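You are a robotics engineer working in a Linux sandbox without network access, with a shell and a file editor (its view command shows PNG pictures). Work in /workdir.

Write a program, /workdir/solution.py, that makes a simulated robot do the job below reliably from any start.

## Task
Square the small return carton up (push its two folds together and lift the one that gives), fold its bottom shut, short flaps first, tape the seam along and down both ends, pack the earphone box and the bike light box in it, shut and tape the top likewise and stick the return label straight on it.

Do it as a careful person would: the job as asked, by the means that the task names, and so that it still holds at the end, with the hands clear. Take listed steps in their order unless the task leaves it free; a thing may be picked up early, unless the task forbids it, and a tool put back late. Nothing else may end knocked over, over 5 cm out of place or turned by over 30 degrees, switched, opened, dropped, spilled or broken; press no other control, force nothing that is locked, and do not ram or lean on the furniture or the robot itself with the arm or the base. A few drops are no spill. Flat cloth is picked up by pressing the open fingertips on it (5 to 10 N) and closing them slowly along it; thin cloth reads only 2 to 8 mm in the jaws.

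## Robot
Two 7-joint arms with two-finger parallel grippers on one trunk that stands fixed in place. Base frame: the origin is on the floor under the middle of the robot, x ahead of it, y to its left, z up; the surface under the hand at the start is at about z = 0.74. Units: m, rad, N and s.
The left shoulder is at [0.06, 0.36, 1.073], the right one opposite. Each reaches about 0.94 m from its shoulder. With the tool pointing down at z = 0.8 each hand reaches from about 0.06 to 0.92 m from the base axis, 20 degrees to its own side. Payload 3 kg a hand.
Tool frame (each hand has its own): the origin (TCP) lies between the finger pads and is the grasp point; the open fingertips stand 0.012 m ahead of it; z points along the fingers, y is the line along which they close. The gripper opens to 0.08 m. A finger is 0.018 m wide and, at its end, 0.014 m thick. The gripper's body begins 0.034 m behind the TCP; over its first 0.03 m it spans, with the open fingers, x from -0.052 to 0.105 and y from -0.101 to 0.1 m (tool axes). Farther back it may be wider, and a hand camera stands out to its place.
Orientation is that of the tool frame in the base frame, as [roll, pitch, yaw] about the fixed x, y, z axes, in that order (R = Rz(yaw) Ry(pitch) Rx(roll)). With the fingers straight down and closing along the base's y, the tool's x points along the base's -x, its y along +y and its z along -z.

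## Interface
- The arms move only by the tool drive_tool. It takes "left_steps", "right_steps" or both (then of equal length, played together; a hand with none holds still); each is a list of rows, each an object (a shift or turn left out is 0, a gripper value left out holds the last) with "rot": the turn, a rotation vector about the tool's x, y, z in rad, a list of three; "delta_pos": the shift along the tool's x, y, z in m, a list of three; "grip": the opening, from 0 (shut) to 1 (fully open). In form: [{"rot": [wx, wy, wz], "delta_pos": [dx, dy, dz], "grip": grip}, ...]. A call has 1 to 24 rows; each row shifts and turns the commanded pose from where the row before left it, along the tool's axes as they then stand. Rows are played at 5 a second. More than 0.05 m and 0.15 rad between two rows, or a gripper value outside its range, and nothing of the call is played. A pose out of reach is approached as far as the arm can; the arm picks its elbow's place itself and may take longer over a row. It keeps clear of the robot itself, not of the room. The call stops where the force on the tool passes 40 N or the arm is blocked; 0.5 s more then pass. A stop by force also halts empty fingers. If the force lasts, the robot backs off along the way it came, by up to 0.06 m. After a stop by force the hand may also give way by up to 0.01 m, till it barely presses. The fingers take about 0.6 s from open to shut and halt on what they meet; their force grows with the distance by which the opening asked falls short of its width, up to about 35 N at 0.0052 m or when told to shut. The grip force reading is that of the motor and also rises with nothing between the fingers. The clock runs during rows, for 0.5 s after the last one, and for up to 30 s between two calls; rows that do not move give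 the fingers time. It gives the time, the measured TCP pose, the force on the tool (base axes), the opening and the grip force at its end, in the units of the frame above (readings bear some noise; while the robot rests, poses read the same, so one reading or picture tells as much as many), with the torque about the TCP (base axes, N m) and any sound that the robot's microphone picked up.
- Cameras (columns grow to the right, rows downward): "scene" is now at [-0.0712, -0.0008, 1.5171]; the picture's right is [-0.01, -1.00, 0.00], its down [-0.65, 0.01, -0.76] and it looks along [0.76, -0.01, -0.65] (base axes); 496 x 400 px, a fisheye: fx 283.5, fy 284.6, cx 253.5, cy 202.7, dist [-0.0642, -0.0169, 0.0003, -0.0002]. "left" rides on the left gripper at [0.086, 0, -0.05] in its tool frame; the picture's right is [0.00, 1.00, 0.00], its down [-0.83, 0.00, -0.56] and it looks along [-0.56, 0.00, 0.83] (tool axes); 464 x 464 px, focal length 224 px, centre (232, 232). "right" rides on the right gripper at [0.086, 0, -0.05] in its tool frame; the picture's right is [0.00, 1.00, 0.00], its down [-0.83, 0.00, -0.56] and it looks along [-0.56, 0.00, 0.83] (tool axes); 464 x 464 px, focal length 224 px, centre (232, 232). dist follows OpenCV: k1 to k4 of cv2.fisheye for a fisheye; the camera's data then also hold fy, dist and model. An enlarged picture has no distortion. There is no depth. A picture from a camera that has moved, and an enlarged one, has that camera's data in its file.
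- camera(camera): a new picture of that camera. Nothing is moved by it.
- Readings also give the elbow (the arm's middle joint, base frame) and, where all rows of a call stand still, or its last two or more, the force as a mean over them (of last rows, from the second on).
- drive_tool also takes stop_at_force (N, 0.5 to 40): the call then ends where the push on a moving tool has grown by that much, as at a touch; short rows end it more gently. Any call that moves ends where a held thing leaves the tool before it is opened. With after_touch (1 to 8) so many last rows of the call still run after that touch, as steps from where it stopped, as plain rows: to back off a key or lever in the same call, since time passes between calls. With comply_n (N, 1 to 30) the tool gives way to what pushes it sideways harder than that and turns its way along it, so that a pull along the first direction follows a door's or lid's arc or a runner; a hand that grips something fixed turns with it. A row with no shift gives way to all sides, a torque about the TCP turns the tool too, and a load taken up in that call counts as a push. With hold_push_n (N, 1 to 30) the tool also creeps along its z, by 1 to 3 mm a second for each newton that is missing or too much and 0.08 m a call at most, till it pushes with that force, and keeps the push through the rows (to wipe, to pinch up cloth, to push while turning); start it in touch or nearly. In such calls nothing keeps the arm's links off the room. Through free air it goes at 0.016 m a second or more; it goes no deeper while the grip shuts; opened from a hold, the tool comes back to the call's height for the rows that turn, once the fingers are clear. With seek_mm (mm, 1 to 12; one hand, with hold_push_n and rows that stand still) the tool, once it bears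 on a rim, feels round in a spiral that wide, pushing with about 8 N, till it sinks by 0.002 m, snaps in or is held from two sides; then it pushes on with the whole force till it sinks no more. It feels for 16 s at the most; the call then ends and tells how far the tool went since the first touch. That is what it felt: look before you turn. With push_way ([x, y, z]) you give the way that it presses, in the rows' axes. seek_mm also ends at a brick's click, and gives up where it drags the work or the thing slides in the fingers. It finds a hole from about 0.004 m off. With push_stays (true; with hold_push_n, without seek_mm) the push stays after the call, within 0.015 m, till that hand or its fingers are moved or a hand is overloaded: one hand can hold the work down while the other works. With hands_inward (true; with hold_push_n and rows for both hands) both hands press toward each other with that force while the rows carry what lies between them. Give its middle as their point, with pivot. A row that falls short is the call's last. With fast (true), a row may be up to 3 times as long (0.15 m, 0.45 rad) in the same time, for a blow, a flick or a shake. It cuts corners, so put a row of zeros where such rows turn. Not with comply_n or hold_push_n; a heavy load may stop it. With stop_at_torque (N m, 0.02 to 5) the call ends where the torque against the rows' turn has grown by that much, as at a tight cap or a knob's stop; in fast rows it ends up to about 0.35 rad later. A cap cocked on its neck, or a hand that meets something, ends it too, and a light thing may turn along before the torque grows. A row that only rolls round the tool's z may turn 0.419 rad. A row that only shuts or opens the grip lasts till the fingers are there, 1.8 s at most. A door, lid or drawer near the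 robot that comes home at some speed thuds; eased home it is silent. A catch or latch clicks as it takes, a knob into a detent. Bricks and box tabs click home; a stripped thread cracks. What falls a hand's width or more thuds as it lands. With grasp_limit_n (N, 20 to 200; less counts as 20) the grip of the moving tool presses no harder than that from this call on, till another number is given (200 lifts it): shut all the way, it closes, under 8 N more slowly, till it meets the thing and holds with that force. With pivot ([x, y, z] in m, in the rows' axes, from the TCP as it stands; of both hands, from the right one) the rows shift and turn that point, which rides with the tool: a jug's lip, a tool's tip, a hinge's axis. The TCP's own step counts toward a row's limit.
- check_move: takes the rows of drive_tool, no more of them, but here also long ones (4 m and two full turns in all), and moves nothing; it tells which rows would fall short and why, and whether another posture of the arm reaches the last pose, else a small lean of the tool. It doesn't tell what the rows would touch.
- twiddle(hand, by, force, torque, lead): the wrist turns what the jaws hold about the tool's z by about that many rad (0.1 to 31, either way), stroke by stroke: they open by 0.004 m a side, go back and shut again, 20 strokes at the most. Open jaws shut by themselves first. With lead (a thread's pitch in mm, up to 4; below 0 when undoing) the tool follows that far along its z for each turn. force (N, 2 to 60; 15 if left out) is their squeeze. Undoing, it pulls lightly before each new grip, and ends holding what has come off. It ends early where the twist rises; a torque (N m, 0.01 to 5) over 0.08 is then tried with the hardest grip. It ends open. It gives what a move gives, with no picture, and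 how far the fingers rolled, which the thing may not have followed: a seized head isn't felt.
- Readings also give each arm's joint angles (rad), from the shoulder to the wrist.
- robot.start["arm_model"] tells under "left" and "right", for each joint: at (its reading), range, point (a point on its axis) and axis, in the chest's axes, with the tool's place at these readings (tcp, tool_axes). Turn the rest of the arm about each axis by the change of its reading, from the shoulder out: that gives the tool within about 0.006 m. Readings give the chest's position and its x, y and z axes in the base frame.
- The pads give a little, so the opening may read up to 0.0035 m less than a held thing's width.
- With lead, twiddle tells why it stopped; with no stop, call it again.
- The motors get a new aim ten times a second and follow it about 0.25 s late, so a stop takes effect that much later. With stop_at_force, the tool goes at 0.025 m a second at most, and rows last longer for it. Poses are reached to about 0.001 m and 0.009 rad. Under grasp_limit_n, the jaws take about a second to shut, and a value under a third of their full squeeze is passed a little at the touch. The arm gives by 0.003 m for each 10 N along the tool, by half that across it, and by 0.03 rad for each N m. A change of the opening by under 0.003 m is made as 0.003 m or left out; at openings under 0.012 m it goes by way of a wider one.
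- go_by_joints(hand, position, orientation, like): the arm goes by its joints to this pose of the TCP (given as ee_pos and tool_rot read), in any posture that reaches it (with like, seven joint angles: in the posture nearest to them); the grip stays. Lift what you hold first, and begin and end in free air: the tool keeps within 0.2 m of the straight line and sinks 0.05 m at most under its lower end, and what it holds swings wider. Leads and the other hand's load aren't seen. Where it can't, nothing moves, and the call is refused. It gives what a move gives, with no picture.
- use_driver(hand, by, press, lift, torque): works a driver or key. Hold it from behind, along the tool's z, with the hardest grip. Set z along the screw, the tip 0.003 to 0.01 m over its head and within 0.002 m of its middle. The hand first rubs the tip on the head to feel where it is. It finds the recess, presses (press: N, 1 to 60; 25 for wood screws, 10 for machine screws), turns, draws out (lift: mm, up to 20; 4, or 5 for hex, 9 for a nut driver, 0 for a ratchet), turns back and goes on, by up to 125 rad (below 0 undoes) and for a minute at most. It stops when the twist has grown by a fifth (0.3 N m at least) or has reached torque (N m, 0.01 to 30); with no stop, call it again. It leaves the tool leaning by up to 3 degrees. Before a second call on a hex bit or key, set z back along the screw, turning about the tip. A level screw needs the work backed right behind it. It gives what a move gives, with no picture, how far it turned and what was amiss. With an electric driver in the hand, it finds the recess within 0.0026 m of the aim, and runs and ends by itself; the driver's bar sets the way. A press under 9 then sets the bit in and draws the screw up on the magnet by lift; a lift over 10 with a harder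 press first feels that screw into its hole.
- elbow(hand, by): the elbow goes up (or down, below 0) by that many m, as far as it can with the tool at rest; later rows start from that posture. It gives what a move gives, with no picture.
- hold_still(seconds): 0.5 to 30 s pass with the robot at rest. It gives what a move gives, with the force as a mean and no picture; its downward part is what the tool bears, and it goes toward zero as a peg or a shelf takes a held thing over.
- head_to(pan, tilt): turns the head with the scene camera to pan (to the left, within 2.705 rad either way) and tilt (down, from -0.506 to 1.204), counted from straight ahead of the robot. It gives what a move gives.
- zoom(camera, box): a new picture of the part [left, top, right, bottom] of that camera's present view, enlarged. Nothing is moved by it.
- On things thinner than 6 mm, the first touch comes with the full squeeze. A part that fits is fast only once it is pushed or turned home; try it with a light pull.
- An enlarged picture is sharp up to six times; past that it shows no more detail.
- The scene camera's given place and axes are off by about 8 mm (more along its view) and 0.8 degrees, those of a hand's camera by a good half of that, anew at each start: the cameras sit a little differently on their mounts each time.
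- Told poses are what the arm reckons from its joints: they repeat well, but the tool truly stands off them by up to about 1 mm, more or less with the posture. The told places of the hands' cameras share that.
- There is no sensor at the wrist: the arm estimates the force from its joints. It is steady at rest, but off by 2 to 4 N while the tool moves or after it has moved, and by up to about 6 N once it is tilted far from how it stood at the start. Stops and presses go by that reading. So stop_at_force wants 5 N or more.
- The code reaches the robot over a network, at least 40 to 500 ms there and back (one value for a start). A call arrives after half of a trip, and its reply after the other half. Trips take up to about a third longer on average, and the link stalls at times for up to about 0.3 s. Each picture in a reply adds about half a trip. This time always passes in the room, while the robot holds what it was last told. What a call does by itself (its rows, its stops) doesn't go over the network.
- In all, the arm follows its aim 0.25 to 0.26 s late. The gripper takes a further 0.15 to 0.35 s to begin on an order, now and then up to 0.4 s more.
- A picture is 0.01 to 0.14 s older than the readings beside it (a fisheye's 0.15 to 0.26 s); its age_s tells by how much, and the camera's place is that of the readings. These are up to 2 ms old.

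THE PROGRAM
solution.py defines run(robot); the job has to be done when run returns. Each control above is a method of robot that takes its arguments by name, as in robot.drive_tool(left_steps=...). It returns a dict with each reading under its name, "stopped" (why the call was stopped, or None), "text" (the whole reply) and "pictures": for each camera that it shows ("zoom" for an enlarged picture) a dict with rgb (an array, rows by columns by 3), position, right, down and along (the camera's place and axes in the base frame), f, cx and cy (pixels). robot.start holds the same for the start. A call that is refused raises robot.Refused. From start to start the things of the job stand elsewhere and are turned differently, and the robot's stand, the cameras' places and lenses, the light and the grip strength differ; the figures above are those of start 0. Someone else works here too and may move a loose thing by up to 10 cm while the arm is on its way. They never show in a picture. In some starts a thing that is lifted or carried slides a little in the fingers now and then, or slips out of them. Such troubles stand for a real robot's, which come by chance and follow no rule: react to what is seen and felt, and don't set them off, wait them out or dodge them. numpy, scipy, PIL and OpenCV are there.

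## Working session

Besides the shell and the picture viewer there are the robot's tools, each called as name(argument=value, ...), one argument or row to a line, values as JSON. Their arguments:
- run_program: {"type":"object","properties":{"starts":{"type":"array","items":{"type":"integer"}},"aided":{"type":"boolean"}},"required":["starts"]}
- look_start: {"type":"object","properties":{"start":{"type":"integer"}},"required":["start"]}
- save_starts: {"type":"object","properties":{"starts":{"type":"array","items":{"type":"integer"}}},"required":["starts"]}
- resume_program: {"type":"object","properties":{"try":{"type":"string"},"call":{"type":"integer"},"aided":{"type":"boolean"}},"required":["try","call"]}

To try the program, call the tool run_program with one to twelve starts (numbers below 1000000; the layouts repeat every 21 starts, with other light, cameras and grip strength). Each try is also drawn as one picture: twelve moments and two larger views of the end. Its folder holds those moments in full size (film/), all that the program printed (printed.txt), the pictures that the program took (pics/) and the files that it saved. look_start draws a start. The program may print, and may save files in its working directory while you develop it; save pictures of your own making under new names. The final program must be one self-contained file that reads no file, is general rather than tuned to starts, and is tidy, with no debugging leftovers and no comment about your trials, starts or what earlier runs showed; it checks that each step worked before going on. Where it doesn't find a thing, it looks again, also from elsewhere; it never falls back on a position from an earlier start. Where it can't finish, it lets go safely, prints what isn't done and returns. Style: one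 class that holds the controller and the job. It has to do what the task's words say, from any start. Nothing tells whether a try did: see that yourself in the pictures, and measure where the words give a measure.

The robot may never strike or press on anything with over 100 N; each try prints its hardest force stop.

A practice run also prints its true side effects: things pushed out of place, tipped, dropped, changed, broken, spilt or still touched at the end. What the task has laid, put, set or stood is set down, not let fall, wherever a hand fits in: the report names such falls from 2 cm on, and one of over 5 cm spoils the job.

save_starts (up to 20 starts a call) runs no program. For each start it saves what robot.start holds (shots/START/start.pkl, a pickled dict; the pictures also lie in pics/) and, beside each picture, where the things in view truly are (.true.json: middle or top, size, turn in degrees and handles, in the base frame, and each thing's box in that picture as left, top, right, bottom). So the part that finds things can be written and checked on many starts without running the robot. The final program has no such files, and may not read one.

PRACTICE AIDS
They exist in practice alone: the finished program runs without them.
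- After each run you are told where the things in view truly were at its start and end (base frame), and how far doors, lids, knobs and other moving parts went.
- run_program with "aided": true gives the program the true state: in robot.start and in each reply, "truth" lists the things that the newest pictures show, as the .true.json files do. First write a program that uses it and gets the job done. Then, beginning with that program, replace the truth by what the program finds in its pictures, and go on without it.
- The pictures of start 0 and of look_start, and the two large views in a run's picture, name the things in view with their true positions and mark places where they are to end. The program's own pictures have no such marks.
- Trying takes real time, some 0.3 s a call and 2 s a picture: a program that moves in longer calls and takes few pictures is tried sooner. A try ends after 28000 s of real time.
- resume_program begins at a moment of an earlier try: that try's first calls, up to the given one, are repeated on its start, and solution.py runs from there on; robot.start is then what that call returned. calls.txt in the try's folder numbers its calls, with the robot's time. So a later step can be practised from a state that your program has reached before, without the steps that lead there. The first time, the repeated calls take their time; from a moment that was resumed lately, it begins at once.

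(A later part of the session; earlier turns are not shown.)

```bash
cd /workdir && sed -n 900,1300p job.py
```

```text
        if abs(self.opening('right') - CARD) > 0.0025:
            raise Trouble('the flap is not between the fingers')
        stood, turned = frame(0.6, max(0.06, goal.y + 0.02), 0), frame(goal.x - 0.006, goal.y, goal.yaw - 90)
        path = [held(between(start, stood, pitch / 90), pitch, np.interp(pitch, [0, 10, 30, 90], [0, 0.01, 0.025, 0.02]))
                for pitch in range(0, 91, 10)]
        path += [held(between(stood, turned, share), 90, 0.02) for share in np.linspace(0.1, 1, 10)]
        self.carton = frame(stood.x, stood.y, 35)
        self.go('right', *path, step=0.02, turn=0.1, rest=1)
        self.go('right', held(turned, 90), step=0.005, rest=2)
        self.grip('right', 0.04)
        self.shift('right', up(0.06), step=0.02)
        self.carton, self.stance = goal, 'bottom up'

    def stand_bottom_up(self):
        for _ in range(4):
            self.attempt(self.lift_tube)
            self.find_carton(*sorted((('bottom up', OPEN), ('lying', OPEN)), key=lambda state: state[0] != self.stance))
            if self.stance == 'bottom up':
                return
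        raise Trouble('the carton cannot be stood up')

    # ---------------------------------------------------------------- shifting the standing carton

    def tow(self):
        """Takes the open carton by its right long flap and slides it to the work place."""
        start, goal, lean = self.carton, self.work_place(), rx(-self.flaps[1])

        def on_flap(place, lift=0.0, opening=None):
            return place.pose(vec(0, -HALF_W, self.rim) + lean @ vec(0, -CARD / 2, FLAP - 0.016 + lift), lean @ down(180), opening)

        self.go('right', on_flap(start, 0.08, 0.05))
        self.go('right', on_flap(start), step=0.015, rest=1)
        self.grip('right', 0.0, limit=30)
        self.report('towing')
        if abs(self.opening('right') - CARD) > 0.0025:
            raise Trouble('the flap is not between the fingers')
        self.go('right', *[on_flap(between(start, goal, share)) for share in np.linspace(0.1, 1, 10)], step=0.012, turn=0.08, rest=2)
        self.carton = goal
        self.grip('right', 0.04)
        self.go('right', on_flap(goal, 0.06), step=0.02)

    def push_round(self, angle):
        """Pushes the carton at opposite corners, so that it turns clockwise on the spot."""
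        start = self.carton
        faces = [(side * spot, side * outward) for side in (1, -1)
                 for spot, outward in ((vec(-HALF_L - CARD, 0.05, 0), vec(-1, 0, 0)), (vec(-0.05, -HALF_W - CARD, 0), vec(0, -1, 0)))]
        spot, outward = max(faces, key=lambda face: (rz(start.yaw - angle / 2) @ face[0])[1] / np.linalg.norm(face[0]))

        def hands(turn, gap, lift=0.0):
            place = frame(start.x, start.y, start.yaw - turn, self.rim - 0.012 + lift)
            finger = abs(place.axes @ outward) @ vec(0.013, 0.009, 0)
            return {hand: (place.point(side * (spot + outward * (finger + gap))), down(90 * side, -10), 0.0)
                    for hand, side in SIDE.items()}

        self.both(hands(0, 0.012, 0.07))
        self.both(hands(0, 0.012), step=0.02)
        self.carton = frame(start.x, start.y, start.yaw - angle / 2)
        self.both(*[hands(turn, 0) for turn in np.linspace(0, angle, 19)], step=0.008, rest=1)
        self.both(hands(angle, 0.012), hands(angle, 0.012, 0.07), step=0.015)
        self.carton = frame(start.x, start.y, start.yaw - angle)

    def slide_carton(self, goal):
        """Takes the standing carton between the open fingers of both hands and slides it to a place."""
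        start = self.carton

        def hands(place, gap, lift=0.0):
            return {hand: place.pose(vec(0, SIDE[hand] * (HALF_W + CARD + 0.011 + gap), self.rim - 0.012 + lift),
                                     down(90 * SIDE[hand], -10), 0.08) for hand in HANDS}

        self.both(hands(start, 0.015, 0.1))
        self.both(hands(start, 0.015), step=0.02)
        self.both(hands(start, -0.003), step=0.004, rest=1)
        self.report('between the hands')
        self.both(*[hands(between(start, goal, share), -0.003) for share in np.linspace(0.2, 1, 5)], step=0.008, turn=0.05, rest=1)
        self.both(hands(goal, 0.015), step=0.005)
        self.both(hands(goal, 0.015, 0.1), step=0.025)
        self.carton = goal

    def bring_to_work_place(self, distance=0.02, angle=4):
        """Turns and slides the standing carton till it is at the work place; a small rest is put up with."""
        goal = self.work_place()
        for tries in range(7):
            if close(self.carton, goal, distance + 0.003 * tries, angle + 0.7 * tries):
                return
            if self.flaps in (OPEN, SPREAD):
                self.attempt(self.tow)
            elif self.carton.yaw - goal.yaw > 25:
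                self.attempt(self.push_round, min(self.carton.yaw - goal.yaw, 92))
            else:
                self.attempt(self.slide_carton, goal)
            self.find_carton()
        raise Trouble('the carton cannot be brought to its place')

    def turn_round(self):
        """Makes the carton's ends change places."""
        self.carton = frame(self.carton.x, self.carton.y, self.carton.yaw + 180)
        self.front_is_left = not self.front_is_left
        self.taped = {{'near end': 'far end', 'far end': 'near end'}.get(part, part) for part in self.taped}
        self.bring_to_work_place()

    # ---------------------------------------------------------------- folding

    def fold_short_flaps(self):
        """Pinches both short flaps to true the carton, then pushes them in past level till their creases keep the fold."""
        def hands(out, tip, opening, twist=0.0):
            far_lean = -np.interp(out, [0.002, 0.024, 0.038], [15, 21, 25]) - np.interp(tip, [0.06, 0.09], [0, 8])
            return {hand: self.at(end * (HALF_L + out), y, tip + TIP - 0.004, down(twist - 90, lean), opening)
                    for hand, end, y, lean in (('left', -1, -0.002, 0), ('right', 1, 0.0076, far_lean))}

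        self.both(hands(0.002, 0.12, 0.05))
        self.both(hands(0.002, 0.058, 0.05), step=0.02)
        self.both(hands(0.002, 0.058, 0.0, 1.0), rest=6, grasp_limit_n=200)
        self.report('trued')
        self.both(hands(0.002, 0.058, 0.012, 1.0), rest=3)
        self.both(hands(0.002, 0.092, 0.012), hands(0.036, 0.092, 0.012), hands(0.04, 0.048, 0.012), step=0.02)
        self.both(*[hands(0.04 - 0.014 * k, 0.048 - 0.016 * k, 0.012 + 0.068 * k) for k in np.linspace(0, 1, 12)], rest=2)
        self.both(hands(0.026, 0.02, 0.08), hands(0.024, 0.0, 0.08), step=0.005, rest=2)
        self.both(hands(0.024, -0.012, 0.08), step=0.004, rest=2)
        self.wait(7)
        self.report('short flaps held')
        given = all(self.lag(hand)[2] < 0.009 for hand in HANDS)
        self.both(hands(0.024, 0.03, 0.08), step=0.012)
        self.both(hands(0.024, 0.12, 0.08))
        if not given:
            raise Trouble('a short flap has jammed')

    def fold_long_flaps(self):
        """The left hand holds the short flaps while the right turns one long flap in; then it sweeps the other."""
        def pinch(angle, x, lift=0.0):
            return self.at(*(vec(x, -HALF_W, lift) + rx(-angle) @ vec(0, -CARD / 2, 0.052)), rx(-angle) @ down(0, 90))

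        def hold(tip):
            return self.at(0, -0.013, tip + 0.0145, down(-90, 25), 0.08)

        def sweep(angle, gap=0.0, lift=0.0):
            r = np.interp(angle, [0, 90], [0.056, 0.035])
            y = HALF_W - r * sin(angle) + (CARD + gap) * cos(angle) - 0.04
            y = max(y, HALF_W - FLAP * sin(angle) + CARD + gap - 0.04) if angle < 0 else y
            return self.at(-0.005, y, r * cos(angle) + (CARD + gap) * sin(angle) + TIP + lift, down(180), 0.08)

        left_angle, right_angle = self.flaps[:2]
        short_flaps_loose = right_angle <= 0
        self.move(left=hold(0.12), right=(self.carton.point(vec(-0.1, -0.25, 1.08)), down(200), 0.05))
        self.jump('right', pinch(right_angle, -0.19, 0.06), [1.15, 0.33, -0.3, 2.33, -1.88, 1.31, -0.43])
        self.move(left=hold(0.03 if short_flaps_loose else 0.12), right=pinch(right_angle, -0.16), step=0.025)
        self.move(left=hold(-0.001 if short_flaps_loose else 0.12), right=pinch(right_angle, -0.098), step=0.01, rest=1)
        self.grip('right', 0.0, limit=200)
        self.report('holding')
        if abs(self.opening('right') - CARD) > 0.0025:
            raise Trouble('the long flap is not between the fingers')
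        if short_flaps_loose:
            self.go('right', *[pinch(angle, -0.098) for angle in np.arange(right_angle, 46, 4)], rest=1)
            p, axes, _ = hold(0)
            self.go('left', (p - 0.03 * axes[:, 2],), step=0.01)
            self.shift('left', up(0.1))
        self.move(left=sweep(left_angle, 0.018, 0.07), right=pinch(65, -0.098))
        self.go('left', sweep(left_angle, 0.018), step=0.025)
        self.go('left', *[sweep(angle) for angle in np.arange(left_angle, 66, 5)], step=0.01, rest=1)
        self.grip('right', 0.012)
        self.go('right', pinch(65, -0.17), step=0.015)
        self.go('left', sweep(80), sweep(90, -0.008), step=0.004, rest=2)
        self.report('straddled')
        self.shift('right', vec(-0.04, -0.12, 0.08))
        self.jump('right', (vec(0.52, -0.3, 1.05), down(180)), HOME['right'])
        self.wait(2)
        self.shift('left', up(0.05), step=0.012)

    def bend_flaps(self, action, goal, *partly):
        """Works on the flaps until they are seen to rest at the given angles."""
        for _ in range(3):
            before = self.flaps
            possible = (goal, before, *partly) if self.attempt(action) else (before, *partly)
            self.find_carton(*[(self.stance, flaps) for flaps in dict.fromkeys(possible)])
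            if self.flaps == goal:
                return
        raise Trouble('the flaps do not stay as they are bent')

    def fold_shut(self):
        self.bring_to_work_place(0.016, 7)
        long_flap = self.flaps[0]
        self.bend_flaps(self.fold_short_flaps, (long_flap, long_flap, SHORT_FOLD, SHORT_FOLD))
        self.bend_flaps(self.fold_long_flaps, FOLDED, FOLDED, (long_flap, *FOLDED[1:]))

    # ---------------------------------------------------------------- the tape gun

    def gun_crowding(self):
        """How far the gun's handle has to come to the left for the palm to clear the label feeder."""
        feeder = self.things['label'].point(block(np.linspace(-0.05, 0.093, 15), span(0.059), (0,)))
        feeder = self.things['tape gun'].local(feeder)
        beside = feeder[abs(feeder[:, 0] - GUN_GRIP[0]) < 0.04, 1]
        return np.clip(beside.max(initial=-1.0) - GUN_GRIP[1] + 0.114, 0, 0.025)

    @staticmethod
    def on_handle(gun, height=0.0, opening=None):
        """The right hand's pose on the handle of a lying gun, or above it."""
        return gun.pose(GUN_GRIP + up(height), down(180), opening)

    def find_gun(self):
        """Hovers over the gun and gives its place."""
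        def hover(gun):
            p, axes, _ = self.on_handle(gun, 0.09)
            high = vec(min(p[0], 0.72), p[1], max(self.rim + 0.09, 0.95))
            if self.is_parked('right') and abs(gun.yaw) > 30:
                self.go('right', (high, down(180 + gun.yaw / 2), 0.08), (high, axes))
            self.go('right', (p, axes, 0.08), rest=2)

        self.park('right')
        gun = self.approach('tape gun', hover)
        if self.rests['tape gun'] != 'flat':
            raise Trouble('the tape gun has fallen over')
        return gun

    def give_gun_room(self):
        """Where the feeder leaves the palm no room, the fingers draw the handle away from it."""
        gun = self.find_gun()
        for _ in range(3):
            shift = self.gun_crowding()
            if shift < 0.005:
                break
            self.things['tape gun'] = frame(*gun.point(vec(0, shift, 0))[:2], gun.yaw)
            self.go('right', *[self.on_handle(self.things['tape gun'], height) for height in (0.04, 0)], step=0.015, rest=1)
            self.go('right', *[(*self.aim['right'], width) for width in np.linspace(0.08, 0.02, 13)], rest=3, grasp_limit_n=200)
            self.report('gun drawn aside')
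            self.let_gun_go()
            gun = self.find_gun()
        self.gun_home = gun

    def grip_gun(self):
        gun = self.find_gun()
        self.go('right', self.on_handle(gun, 0.04, 0.05), self.on_handle(gun), step=0.015, rest=1)
        self.grip('right', 0.0, limit=200)
        self.gun_slide = np.zeros(2)
        self.report('gun gripped')
        if abs(self.opening('right') - HANDLE_WIDTH) > 0.004:
            raise Trouble('the tape gun is not in the hand')

    def let_gun_go(self):
        self.carried = None
        self.grip('right', 0.05)
        self.shift('right', up(0.09), step=0.03)

    def slide_gun(self, goal):
        """Slides the lying gun by its handle; it is swung crosswise only beyond the carton and the feeder."""
        self.grip_gun()
        start, room = self.things['tape gun'], vec(0.82, self.gun_line + 0.04, 0)
        path = []
        for share in np.linspace(0, 1, 21):
            place = between(start, goal, share)
            place = between(place, frame(*room[:2], place.yaw), sin(place.yaw) ** 2 * min(1, 4 * share, 4 - 4 * share))
            path.append(self.on_handle(place, 0.002))
        self.go('right', *path, step=0.012, turn=0.08, rest=1)
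        self.report('gun slid')
        self.let_gun_go()

    def measure_gun_slide(self):
        """Sees how far the handle has slid toward the fingertips and pivoted between the pads."""
        picture = self.picture('right')

        def shape(slide, pivot, along):
            return [picture.tcp + (handle_solid() @ down(180) @ ry(pivot).T + vec(along, 0, slide)) @ picture.tool.T]

        values, quality = fit([(picture, lambda rgb: np.clip(2.4 * tint(rgb, 'tape gun'), -0.3, 1.3), shape)],
                              (*self.gun_slide, -0.008), (0.005, 15, 0.01), (0.012, 0.008, 0.005, 0.003, 0.002), 0.004)
        if quality > 0.4:
            self.gun_slide = values[:2]
        self.report('gun slide %s %.2f' % (np.round(values * [1000, 1, 1000], 1), quality))

    def with_gun(self, p, axes, opening=None):
        """The hand's pose that puts the gun where a hand at the given pose would have it if it had not slid."""
        slide, pivot = self.gun_slide
        axes = axes @ ry(-pivot)
        return p - slide * axes[:, 2], axes, opening

    @staticmethod
    def gun_axes(turn):
        """The hand's axes some way through the turn of 120 degrees that takes the gun from lying to upright. The gun's
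        weight stays behind its roller and toward its side plate, so that it would fall flat."""
        spin, late = Rotation.from_matrix(GUN_UPRIGHT @ down(180).T).as_rotvec(degrees=True), max(0, turn - 50)
        return rz(-0.45 * late) @ turning(spin * turn / 120) @ down(180) @ rz(-0.42 * late)

    def gun_raising(self, gun):
        """Poses that turn a lying gun nearly upright while its head, too heavy for the grip, slides on the table."""
        head = gun.point(GUN_GRIP + down(180) @ ROLLER) * vec(1, 1, 0)
        poses = [self.on_handle(gun)[:2]]
        for turn, share in zip((2, 6, 12, 20, 30, 40, 50, 60, 70, 80, GUN_LEAN), (0, 0, 0.03, 0.15, 0.35, 0.55, 0.75, 0.9, 1, 1, 1)):
            axes = rz(gun.yaw * (1 - share)) @ self.gun_axes(turn)
            lean = np.hypot(*axes[:2, 2])
            height = max(-0.029 * axes[2, 2] + 0.006 * lean, -0.025 * axes[2, 2] + ROLLER_R * lean)
            poses.append((head + vec((0.78 - head[0]) * share, 0, TABLE + height + 0.001) - axes @ ROLLER, axes))
        return poses

    def take_gun(self):
        self.grip_gun()
        self.carried = SimpleNamespace(hand='right', set_down=self.lay_gun_down)
        self.go('right', *self.gun_raising(self.things['tape gun'])[1:], step=0.02, turn=0.1)
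        self.shift('right', up(0.03), step=0.015, rest=2)
        self.measure_gun_slide()
        if np.any(abs(self.gun_slide) > (0.009, 4.5)):
            raise Trouble('the tape gun has slid in the fingers')

    def lay_gun_down(self):
        """Lays the gun in its place, from the air or from wherever the hand is in raising it."""
        p, axes = self.gun_raising(self.gun_home)[-1]
        if self.aim['right'][0][2] > p[2] + 0.01:
            self.go('right', (p + up(0.03), axes), step=0.03, turn=0.12, rest=2)
            self.measure_gun_slide()
        poses = [self.with_gun(*pose) for pose in self.gun_raising(self.gun_home)]
        self.go('right', *[pose for pose in poses[:0:-1] if pose[0][2] < self.aim['right'][0][2] + 0.005], poses[0],
                step=0.02, turn=0.1, rest=1)
        self.report('gun back')
        self.let_gun_go()
        self.things['tape gun'] = self.gun_home

    def topple_gun(self):
        """Pushes a gun that stands on its roll over onto its side plate."""
        gun, (_, roll, _, plate) = self.things['tape gun'], gun_parts(self.rests['tape gun'])
        middle, way = roll.mean(0), vec(0, np.sign(plate[0, 1]), 0)
        poses = [pressing('right', gun.point(middle + out * way + up(height)), wrap(gun.yaw + 90, 180, 270))
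                 for out, height in ((-0.056, 0.24), (-0.056, 0.035), (0.025, 0.035), (0.025, 0.2))]
        self.go('right', (poses[0][0], down(225)), poses[0])
        self.go('right', *poses[1:], step=0.015)

    def draw_gun_nearer(self):
        """Presses on the roll of a gun that lies too far off for a grip and draws it near, its handle trailing."""
        gun, rest = self.things['tape gun'], self.rests['tape gun']
        roll, yaw = gun_parts(rest)[1], wrap(gun.yaw + 180 * (rest == 'flat'))
        start, goal = frame(*gun.point(roll.mean(0))[:2], yaw), frame(0.635, self.gun_line + 0.035, 0)

        def on_roll(place, height):
            side = 270 + place.yaw
            lean = np.clip((stretch('right', place.x, place.y) - 0.76) / 0.003, 0, 60) * cos(side - bearing('right', place.x, place.y))
            axes = down(side, lean)
            return place.point(up(roll[:, 2].max() + height + 0.009 * abs(sin(lean)))) - TIP * axes[:, 2], axes, 0.06

        p, axes, _ = on_roll(start, 0.015)
        self.go('right', (vec(0.65, p[1], 1.05), down(180 + (90 + yaw) / 2)), (p - 0.08 * axes[:, 2] + up(0.04), axes), slack=0.03)
        self.go('right', on_roll(start, 0.015), step=0.02, slack=0.03)
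        self.go('right', on_roll(start, -0.008), step=0.005, rest=2, slack=0.03)
        self.report('gun pressed')
        self.go('right', *[on_roll(between(start, goal, share), -0.008) for share in np.linspace(0.1, 1, 10)], step=0.012, turn=0.08)
        self.report('gun drawn')
        self.go('right', on_roll(goal, 0.1), step=0.02)

    def turn_gun_over(self):
        """Takes an upturned gun by the end of its handle, lets it hang and lays it down on its other side."""
        gun, head = self.things['tape gun'], frame(0.84, self.gun_line + 0.02, 0)

        def on_end(height, opening=None):
            return gun.pose(UPTURNED_GRIP + up(height), down(180), opening)

        def over_head(angle):
            tilt = np.interp(angle, [10, 35, 90], [-35, -60, 0])
            return head.pose(vec(-0.28 * sin(angle), 0, TABLE + 0.029 + 0.265 * cos(angle)), down(180, tilt))

        self.go('right', (vec(0.68, gun.y, 1.08), down(180 + gun.yaw / 2), 0.06), on_end(0.25), on_end(0.05))
        self.go('right', on_end(0), step=0.015, rest=1)
        self.grip('right', 0.0, limit=20)
        self.report('gun gripped by its end')
        if abs(self.opening('right') - HANDLE_WIDTH) > 0.004:
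            raise Trouble('the tape gun is not in the hand')
        self.go('right', on_end(0.29), (over_head(10)[0] + up(0.02), down(180, 10)), step=0.02, turn=0.1)
        self.report('gun hangs')
        self.go('right', *[over_head(angle) for angle in range(10, 91, 10)], step=0.02, turn=0.1, rest=1)
        self.report('gun turned over')
        self.let_gun_go()

    def tidy_gun(self):
        """Sees to it that the gun lies in its place, and tells whether it does."""
        for tries_left in range(7, -1, -1):
            seen = self.attempt(self.search, 'tape gun')
            gun, rest = self.things['tape gun'], self.rests['tape gun']
            if seen and rest == 'flat' and close(gun, self.gun_home, 0.025, 10):
                return True
            grip = gun.point(UPTURNED_GRIP if rest == 'on its back' else GUN_GRIP)
            x, y, _ = self.carton.local(grip)
            crowded = not seen or abs(x) < HALF_L + 0.1 and -HALF_W - 0.12 < y < 0
            if crowded and tries_left and self.carton.y < self.work_place().y + 0.08:
                self.attempt(self.slide_carton, frame(self.carton.x, self.work_place().y + 0.1, self.carton.yaw))
                self.find_carton()
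            elif not (seen and tries_left):
                break
            elif rest in ('on its rim', 'on its edge'):
                self.attempt(self.topple_gun)
            elif stretch('right', *grip[:2]) > 0.795:
                self.attempt(self.draw_gun_nearer)
            elif rest == 'on its back':
                self.attempt(self.turn_gun_over)
            else:
                self.attempt(self.slide_gun, self.gun_home)
        print('The tape gun is not back in its place.')
        return False

    # ---------------------------------------------------------------- taping

    def roller(self, x, z, slant, y=0.0):
        """The right hand's pose with the gun's roller over the seam; slant leans the handle toward the robot."""
        axes = ry(-slant) @ GUN_UPRIGHT
        return self.with_gun(*self.at(*(vec(x, y, z) - axes @ ROLLER), axes))

    def steadying(self, x, y, z, lean):
        """The open left hand leaning out beside the carton, with its upper fingertip over a point of the top."""
```

```bash
cd /workdir && sed -n 1300,1690p job.py
```

```text
        """The open left hand leaning out beside the carton, with its upper fingertip over a point of the top."""
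        axes = down(180) @ rx(lean)
        return self.at(*(vec(x, y, CARD + z) - axes @ vec(0, -0.04, TIP)), axes, 0.08)

    def steady_carton(self):
        self.go('left', self.steadying(0.03, 0.14, 0.05, 50), self.steadying(0.03, 0.056, 0.015, 50), step=0.03)
        self.go('left', self.steadying(0.03, 0.056, -0.009, 50), step=0.005, rest=2)

    def load(self):
        """The force on the gun in the carton's axes, and its torque about the fingers."""
        return np.append(self.force('right') @ self.carton.axes, self.now['right_torque'] @ self.axes('right')[:, 2])

    def roll(self, stops, inward, push, depth, tries):
        """Rolls along one face through stops (x, z, slant), keeping up a push. Where no tape is heard to run, it
        goes back and presses harder. Gives the depth that the push needed, or None if the tape did not take."""
        across = inward[0] < 0
        give = 0.0017 if across else 0.0005

        def pose(stop, deep):
            return self.roller(*(vec(*stop[:2]) + deep * inward), stop[2])

        def missing():
            load = self.load() - self.idle_load
            return push - (load[3] / ROLLER[0] if across else -load[[0, 2]] @ inward)

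        for _ in range(3 if across else 8):
            self.go('right', pose(stops[0], depth), step=0.004, rest=3)
            self.report('press %.4f %.1f' % (depth, push - missing()))
            if missing() < 0.15 * push:
                break
            depth += min(0.8 * give * missing(), 0.004)
        for start, end in zip(stops, stops[1:]):
            for attempt in range(tries):
                if attempt:
                    self.go('right', pose(end, depth - 0.012), pose(start, depth - 0.012), step=0.006)
                    depth += 0.002
                    self.go('right', pose(start, depth), step=0.004, rest=1)
                self.heard = ''
                self.go('right', pose(end, depth), step=0.005, turn=0.05, rest=3)
                self.report('roll %s %.4f %.1f %s' % (np.round(end, 3), depth, push - missing(), self.heard))
                if 'rip' in self.heard:
                    depth += np.clip(0.5 * give * missing(), -0.002, 0.002)
                    break
            else:
                return None
        return depth

    def tape_far_end(self, first):
        """Tapes up the far end and round its edge, and tells whether the tape took."""
        wall, top = HALF_L + CARD + ROLLER_R, CARD + ROLLER_R
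        self.go('right', self.roller(wall + 0.012, -TAIL, 6), step=0.02)
        depth = self.roll([(wall, z, 6) for z in (-TAIL, -0.033, -0.009)], vec(-1, 0), 5.6, 0.008, 2)
        if depth is not None:
            self.go('right', *[self.roller(wall - ROLLER_R + (ROLLER_R - depth) * cos(angle), (top - 0.004) * sin(angle), 6)
                               for angle in range(0, 76, 15)], step=0.003)
        self.go('right', self.roller(wall + (0.004 if depth is None else -0.002), top + 0.005, 6),
                self.roller(first, top + 0.005, 0), step=0.006)
        return depth is not None

    def tape_along(self, stops, depth):
        depth = self.roll([(x, CARD + ROLLER_R, slant) for x, slant in stops], vec(0, -1), 8, depth, 5)
        if depth is None:
            raise Trouble('the tape does not take on the seam')
        return depth

    def tape_near_end(self, depth):
        """Swings the gun round the near edge, tapes down that end and cuts the strip by tipping the gun."""
        self.go('right', *[self.roller(-HALF_L - 0.021 * sin(angle), 0.02 * cos(angle), 6 + angle * 98 / 90)
                           for angle in range(0, 91, 10)], self.roller(-HALF_L - 0.021, -0.009, 104), step=0.005, rest=3)
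        self.idle_load = self.load()
        if self.roll([(-HALF_L - CARD - ROLLER_R, z, 104) for z in (-0.009, -0.033, -TAIL)], vec(1, 0), 6.5, depth, 3) is None:
            raise Trouble('the tape does not take on the near end')
        self.taped.add('near end')
        self.heard = ''
        away = [self.roller(np.interp(slant, [24, 35, 55, 80, 104], [-0.2, -0.17, -0.155, -0.145, -0.135]), -TAIL, slant)
                for slant in range(104, 23, -8)] + [self.roller(-0.2, 0.04, 18)]
        for first in range(0, len(away), 4):
            self.go('right', *away[first:first + 4], step=0.02, turn=0.1)
            self.raise_elbow()
        self.report('away ' + self.heard)

    def carrying(self, x, y, z):
        """The right hand's pose with the roller at a point by the carton and the gun leaning toward its flat side."""
        return self.carton.point(vec(x, y, self.rim + z)) - self.gun_axes(GUN_LEAN) @ ROLLER, self.gun_axes(GUN_LEAN)

    def leave_carton(self):
        self.go('right', self.carrying(0.01, -0.17, 0.03), step=0.03, turn=0.12)
        self.raise_elbow()
        self.lay_gun_down()

    def break_off(self):
        """Lifts the gun clear in the middle of a strip and lays it down."""
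        roller = self.carton.local(self.position('right') + self.axes('right') @ ROLLER)
        for _ in range(2):
            self.shift('right', up(self.rim + 0.1 - roller[2]) / 2, step=0.02, slack=1.0)
            self.raise_elbow()
        self.leave_carton()

    def lay_strip(self):
        """Lays one strip: up the far end if the grip is strong enough to press there, along the seam and down the
        near end. A seam that is taped already only gets the last part."""
        whole = 'seam' not in self.taped
        if whole:
            self.go('left', self.at(-0.04, 0, 0.08, down(180), 0.08))
            self.go('left', self.at(-0.04, 0, 0.05, down(180)), self.at(-0.04, 0, TIP - 0.005, down(180)), step=0.008)
        else:
            self.go('left', self.at(-0.02, 0.19, 0.14, down(180), 0.08))
            self.steady_carton()
        self.take_gun()
        first = HALF_L - 0.007 if whole else -0.02
        far_end = whole and 'far end' not in self.taped and self.now['right_finger_force'] > 28
        start = (HALF_L + 0.04, -TAIL, 6) if far_end else (first, 0.03, -8)
        self.carried.set_down = self.break_off
        self.go('right', self.carrying(HALF_L + 0.06, -0.17, start[1]), self.roller(*start), step=0.03, turn=0.12, rest=3)
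        self.idle_load = self.load()
        depth = 0.001
        if whole:
            far_end = far_end and self.tape_far_end(first)
            depth = self.tape_along([(first, 0), (0.08, -4), (0.055, -8)], depth)
            if far_end:
                self.taped.add('far end')
            self.shift('left', up(0.03), step=0.01)
            self.go('left', self.at(-0.04, 0.17, 0.06, down(180)), step=0.03)
            self.steady_carton()
        stops = np.linspace(min(first, 0.055), -HALF_L + 0.004, 6 if whole else 3)
        depth = self.tape_along([(x, np.interp(x, [-0.05, 0.055], [6, -8])) for x in stops], depth)
        self.taped.add('seam')
        self.tape_near_end(depth)
        self.leave_carton()

    def seam_shows_tape(self):
        """Whether the latest pictures show tape along the seam, at the height that it has in the present stance."""
        seam = self.carton.point(block(np.linspace(-0.1, 0.1, 11), span(0.012), (self.rim + CARD,)))
        return max(share_like(picture, 'tape', seam) for picture in self.pictures) > 0.7

    def tape_seam(self):
        self.taped = set()
        if self.stance == 'bottom up':
            self.attempt(self.give_gun_room)
        for _ in range(8):
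            if {'seam', 'near end'} <= self.taped:
                self.turn_round()
            self.bring_to_work_place()
            self.attempt(self.lay_strip)
            self.find_carton((self.stance, SHUT), (self.stance, FOLDED))
            if not self.seam_shows_tape():
                self.taped.discard('seam')
            self.flaps = SHUT if 'seam' in self.taped else self.flaps
            self.report('taped %s' % sorted(self.taped))
            gun_in_place = self.tidy_gun()
            if len(self.taped) == 3:
                return
            if not gun_in_place:
                raise Trouble('the tape gun cannot be brought back to its place')
        raise Trouble('the tape does not hold')

    # ---------------------------------------------------------------- turning over and packing

    def flip(self):
        """Clamps the long walls between the fingertips of both hands and turns the carton end over end."""
        start, goal = self.carton, self.work_place()
        low, high, squeeze = TABLE + FLAP + WALL / 2, 0.925, -0.005

        def clamp(place, turn, middle, gap):
            slope = np.interp(turn, [0, 60, 120, 180], [12, 0, 0, -12])
            poses = {}
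            for hand in HANDS:
                axes = down(90 * SIDE[hand], slope - 90)
                tip = vec(0, SIDE[hand] * (HALF_W + CARD + gap + 0.009 * abs(sin(slope))), -0.016)
                poses[hand] = place.pose(up(middle) + ry(turn) @ (tip - TIP * axes[:, 2]), ry(turn) @ axes, 0.08)
            return poses

        self.both({hand: self.at(0, 0.2 * SIDE[hand], 0.12, down(90 * SIDE[hand], -25), 0.08) for hand in HANDS})
        self.both(clamp(start, 0, low + 0.13, 0.05), clamp(start, 0, low, 0.012))
        self.both(clamp(start, 0, low, squeeze), step=0.003, rest=2)
        self.report('clamped')
        if (self.lag('left') - self.lag('right')) @ start.axes[:, 1] < 0.005:
            raise Trouble('the carton is not between the hands')
        self.both(clamp(start, 0, low + 0.015, squeeze), clamp(goal, 0, high, squeeze), step=0.012, rest=2)
        for turns in (range(5, 91, 5), range(95, 181, 5)):
            self.both(*[clamp(goal, turn, high, squeeze) for turn in turns], rest=2)
        low = TABLE + CARD + WALL / 2
        self.both(clamp(goal, 180, low + 0.015, squeeze), step=0.015)
        self.both(clamp(goal, 180, low, squeeze), step=0.004, rest=2)
        self.report('set down')
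        self.carton = goal
        self.both(clamp(goal, 180, low, 0.015), step=0.005)
        self.both(clamp(goal, 180, low + 0.04, 0.03), clamp(goal, 180, 1.04, 0.1))
        for hand in HANDS:
            self.jump(hand, self.parked(hand), HOME[hand])

    def turn_upright(self):
        for _ in range(3):
            self.bring_to_work_place(0.02, 6)
            self.attempt(self.flip)
            self.find_carton()
            if not self.seam_shows_tape():
                self.stance, self.flaps = 'upright', OPEN
                self.find_carton()
                return
        raise Trouble('the carton cannot be turned upright')

    def spread_long_flaps(self):
        """Bends both long flaps outward so that a hand fits into the carton."""
        def hands(angle, gap=0.0, lift=0.0):
            poses = {}
            for hand in HANDS:
                axes = down(90 * SIDE[hand], -25)
                edge = vec(0, SIDE[hand] * (HALF_W + 0.058 * sin(angle) - gap), 0.058 * cos(angle) + lift)
                poses[hand] = self.at(*(edge - axes @ vec(0.009, 0, TIP)), axes, 0.05)
            return poses

        self.both(hands(0, 0.018, 0.08))
        self.both(hands(0, 0.018), step=0.02)
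        self.both(*[hands(angle, np.interp(angle, [0, 25], [0.008, 0])) for angle in range(0, 56, 5)], rest=2)
        self.wait(6)
        self.both(hands(15, 0.01), step=0.01)
        self.both(hands(15, 0.01, 0.08))

    def in_carton(self, height):
        """The left hand's pose over the middle of the carton, leaning so that its camera clears the rim."""
        return self.at(0, 0.001, height, down(90, PACKING_TILT))

    def put_box_in(self, name):
        """Takes a box and sets it down in the middle of the carton, on what lies there."""
        reach, height = self.take_box(name, PACKING_TILT)
        x, y, _ = self.aim['left'][0]
        self.go('left', (vec(0.32 + x / 2, y, 0.98), down(90, PACKING_TILT)), self.in_carton(0.14), step=0.03)
        self.go('left', self.in_carton(0.05), step=0.02, rest=2)
        self.go('left', self.in_carton(TABLE + CARD + sum(self.packed.values()) + reach + 0.005 - self.rim), step=0.008, rest=2)
        self.report('inside')
        self.carried = None
        self.grip('left', 0.075)
        self.go('left', self.in_carton(0.13), step=0.015)
        self.packed[name] = height

    def is_inside(self, name):
        self.go('left', self.in_carton(0.13), rest=2)
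        floor = self.carton.point(block(np.arange(-0.1, 0.1, 0.005), np.arange(-0.07, 0.07, 0.005), (TABLE + 0.05,)))
        share = share_like(self.picture('left'), name, floor, 0.3)
        self.report('packed %s %.3f' % (name, share))
        return share > 0.035

    def pack(self):
        self.bring_to_work_place(0.03, 7)
        self.bend_flaps(self.spread_long_flaps, SPREAD, SPREAD)
        for name in BOXES:
            for _ in range(6):
                self.set_aside(name, 0.25)
                self.attempt(self.put_box_in, name)
                inside = self.is_inside(name)
                self.find_carton()
                if inside:
                    self.packed.setdefault(name, BOXES[name][2])
                    break
                self.packed.pop(name, None)
            else:
                raise Trouble('the %s cannot be packed' % name)

    # ---------------------------------------------------------------- the label

    @staticmethod
    def scooping(label, x, z, opening):
        """The right hand leaning over a label, with the edge of its lower fingertip at a point along and above it."""
        axes = down(270) @ rx(90 - LABEL_PITCH)
        return label.pose(vec(x, 0, z) - axes @ vec(0, opening / 2, TIP), axes, opening)

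    def holding_tab(self, label, angle, opening, lift=0.0):
        """The grip on the raised tab while the rest of the label stands on its far end at an angle."""
        body = 2 * LABEL_HALF[0] - LABEL_TAB
        return self.scooping(label, LABEL_HALF[0] - body * cos(angle) - 0.01 * cos(LABEL_PITCH),
                             body * sin(angle) + 0.01 * sin(LABEL_PITCH) + lift, opening)

    def take_label(self):
        """Raises the tab that overhangs the feeder with one finger, pinches it and peels the label off."""
        wide = 0.06

        def hover(label):
            outward = bearing('right', label.x - 0.14, label.y)
            wrist = np.clip((label.yaw - outward) / 12, -1.2, 1.2)
            self.grip('right', wide)
            self.jump('right', self.scooping(label, -0.09, 0.06, wide),
                      [np.radians(outward), 0.5, 0.0, 2.1, wrist, 0.2, -1.57 - 1.4 * wrist])
            self.wait(0.5)

        def raising(angle, opening, back=0.0):
            edge = vec(LABEL_TAB - LABEL_HALF[0] - 0.028 * cos(angle) - back, 0.028 * sin(angle))
            return self.scooping(label, *(edge + 0.019 * vec(cos(LABEL_PITCH), -sin(LABEL_PITCH))), opening)

        label = self.approach('label', hover)
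        self.go('right', self.scooping(label, -0.064, 0.005, wide), raising(-10, wide, 0.009), step=0.01)
        self.go('right', raising(-10, wide), step=0.004, rest=1)
        self.go('right', *[raising(angle, wide) for angle in range(-5, LABEL_PITCH + 1, 5)], rest=1)
        self.go('right', *[raising(LABEL_PITCH, width) for width in np.linspace(wide, 0, 16)], rest=4, grasp_limit_n=200)
        self.report('label pinched')
        self.go('right', *[self.scooping(label, x, z, 0) for x, z in ((-0.035, 0.025), (-0.05, 0.06), (-0.08, 0.16))], step=0.01)
        self.report('label peeled')

    def label_place(self):
        return frame(*self.carton.point(vec(0, HALF_W / 2, 0))[:2], self.carton.yaw, self.rim + CARD)

    def stick_label(self):
        """Lays the label on the front flap, far end first; the left hand pins it while the right lets go."""
        def pin(y, z):
            return self.steadying(0.042, y, z, 54)

        self.take_label()
        place = self.label_place()
        self.jump('right', self.holding_tab(place, LABEL_PITCH + 5, 0, 0.06), [0.7, 0.5, 0.0, 1.9, -0.9, 0.55, 0.1])
        self.report('label over')
        self.go('right', self.holding_tab(place, LABEL_PITCH + 5, 0, 0.01), step=0.02)
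        self.go('right', *[self.holding_tab(place, angle, 0) for angle in range(LABEL_PITCH + 5, -1, -5)], step=0.005, rest=2)
        self.report('label laid')
        self.go('left', pin(0.17, 0.1), pin(0.12, 0.015))
        self.go('left', pin(0.063, 0.012), pin(0.063, -0.007), step=0.006, rest=2)
        self.report('label pinned')
        self.go('right', *[self.holding_tab(place, 0, width) for width in (0.012, 0.02)], rest=3)
        self.shift('right', place.axes @ vec(-0.035, 0, 0.003), step=0.004, rest=2)
        self.report('label left')
        self.shift('right', place.axes @ vec(-0.035, -0.03, 0.08), step=0.015)
        self.jump('right', self.parked('right'), HOME['right'])
        self.go('left', pin(0.07, 0.04), step=0.01)
        self.report('label free')

    def press_label(self, label):
        """Presses the label on with the fingertips, from its far end to its tab."""
        for x in (0.035, 0.005, -0.025, -0.04):
            self.go('left', label.pose(vec(x, 0, 0.035), down(180), 0.025))
            self.go('left', label.pose(vec(x, 0, TIP - 0.005), down(180)), step=0.006, rest=4)
            self.report('label pressed')
            self.go('left', label.pose(vec(x, 0, 0.035), down(180)), step=0.01)

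    def see_label_on_carton(self):
        """The label's place on the front flap in the latest pictures, or None."""
        place = self.label_place()
        shape = slab_shape(*LABEL_HALF, self.rim + CARD + 0.001)
        views = [(picture, likeness(picture, 'label'), shape) for picture in self.pictures]
        values, quality = fit(views, (place.x, place.y, place.yaw), (0.01, 0.01, 6), (0.02, 0.012, 0.008, 0.005, 0.004), 0.008)
        self.report('label seen %s %.1f %.2f' % (np.round(place.local(vec(*values[:2], 0))[:2] * 1000, 1), values[2] - place.yaw, quality))
        return frame(*values, place.origin[2]) if quality > 0.4 else None

    def label_carton(self):
        if not self.front_is_left:
            self.turn_round()
        for _ in range(3):
            self.bring_to_work_place(0.02, 7)
            self.search('label')
            self.attempt(self.stick_label)
            self.find_carton()
            label = self.see_label_on_carton()
            if label and self.attempt(self.press_label, label):
                self.find_carton()
                label = self.see_label_on_carton()
                if label and close(label, self.label_place(), 0.02, 8):
                    self.park(*HANDS)
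                    return
                raise Trouble('the label does not sit straight')
        raise Trouble('the label cannot be stuck on')

    # ---------------------------------------------------------------- the job

    def report(self, what):
        pass

    def steps(self):
        return [('find the things', self.survey), ('clear the work area', self.clear_work_area),
                ('square the carton', self.square_up), ('stand it bottom up', self.stand_bottom_up),
                ('fold the bottom', self.fold_shut), ('tape the bottom', self.tape_seam),
                ('turn it upright', self.turn_upright), ('pack the boxes', self.pack),
                ('fold the top', self.fold_shut), ('tape the top', self.tape_seam), ('stick the label on', self.label_carton)]

    def run(self):
        steps = self.steps()
        for done, (_, step) in enumerate(steps):
            try:
                step()
            except self.mishaps as mishap:
                self.let_go()
                print('Stopped:', mishap)
                print('Not done:', ', '.join(name for name, _ in steps[done:]))
                return
        print('The carton is packed, taped and labelled.')


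def run(robot):
    Job(robot).run()
```

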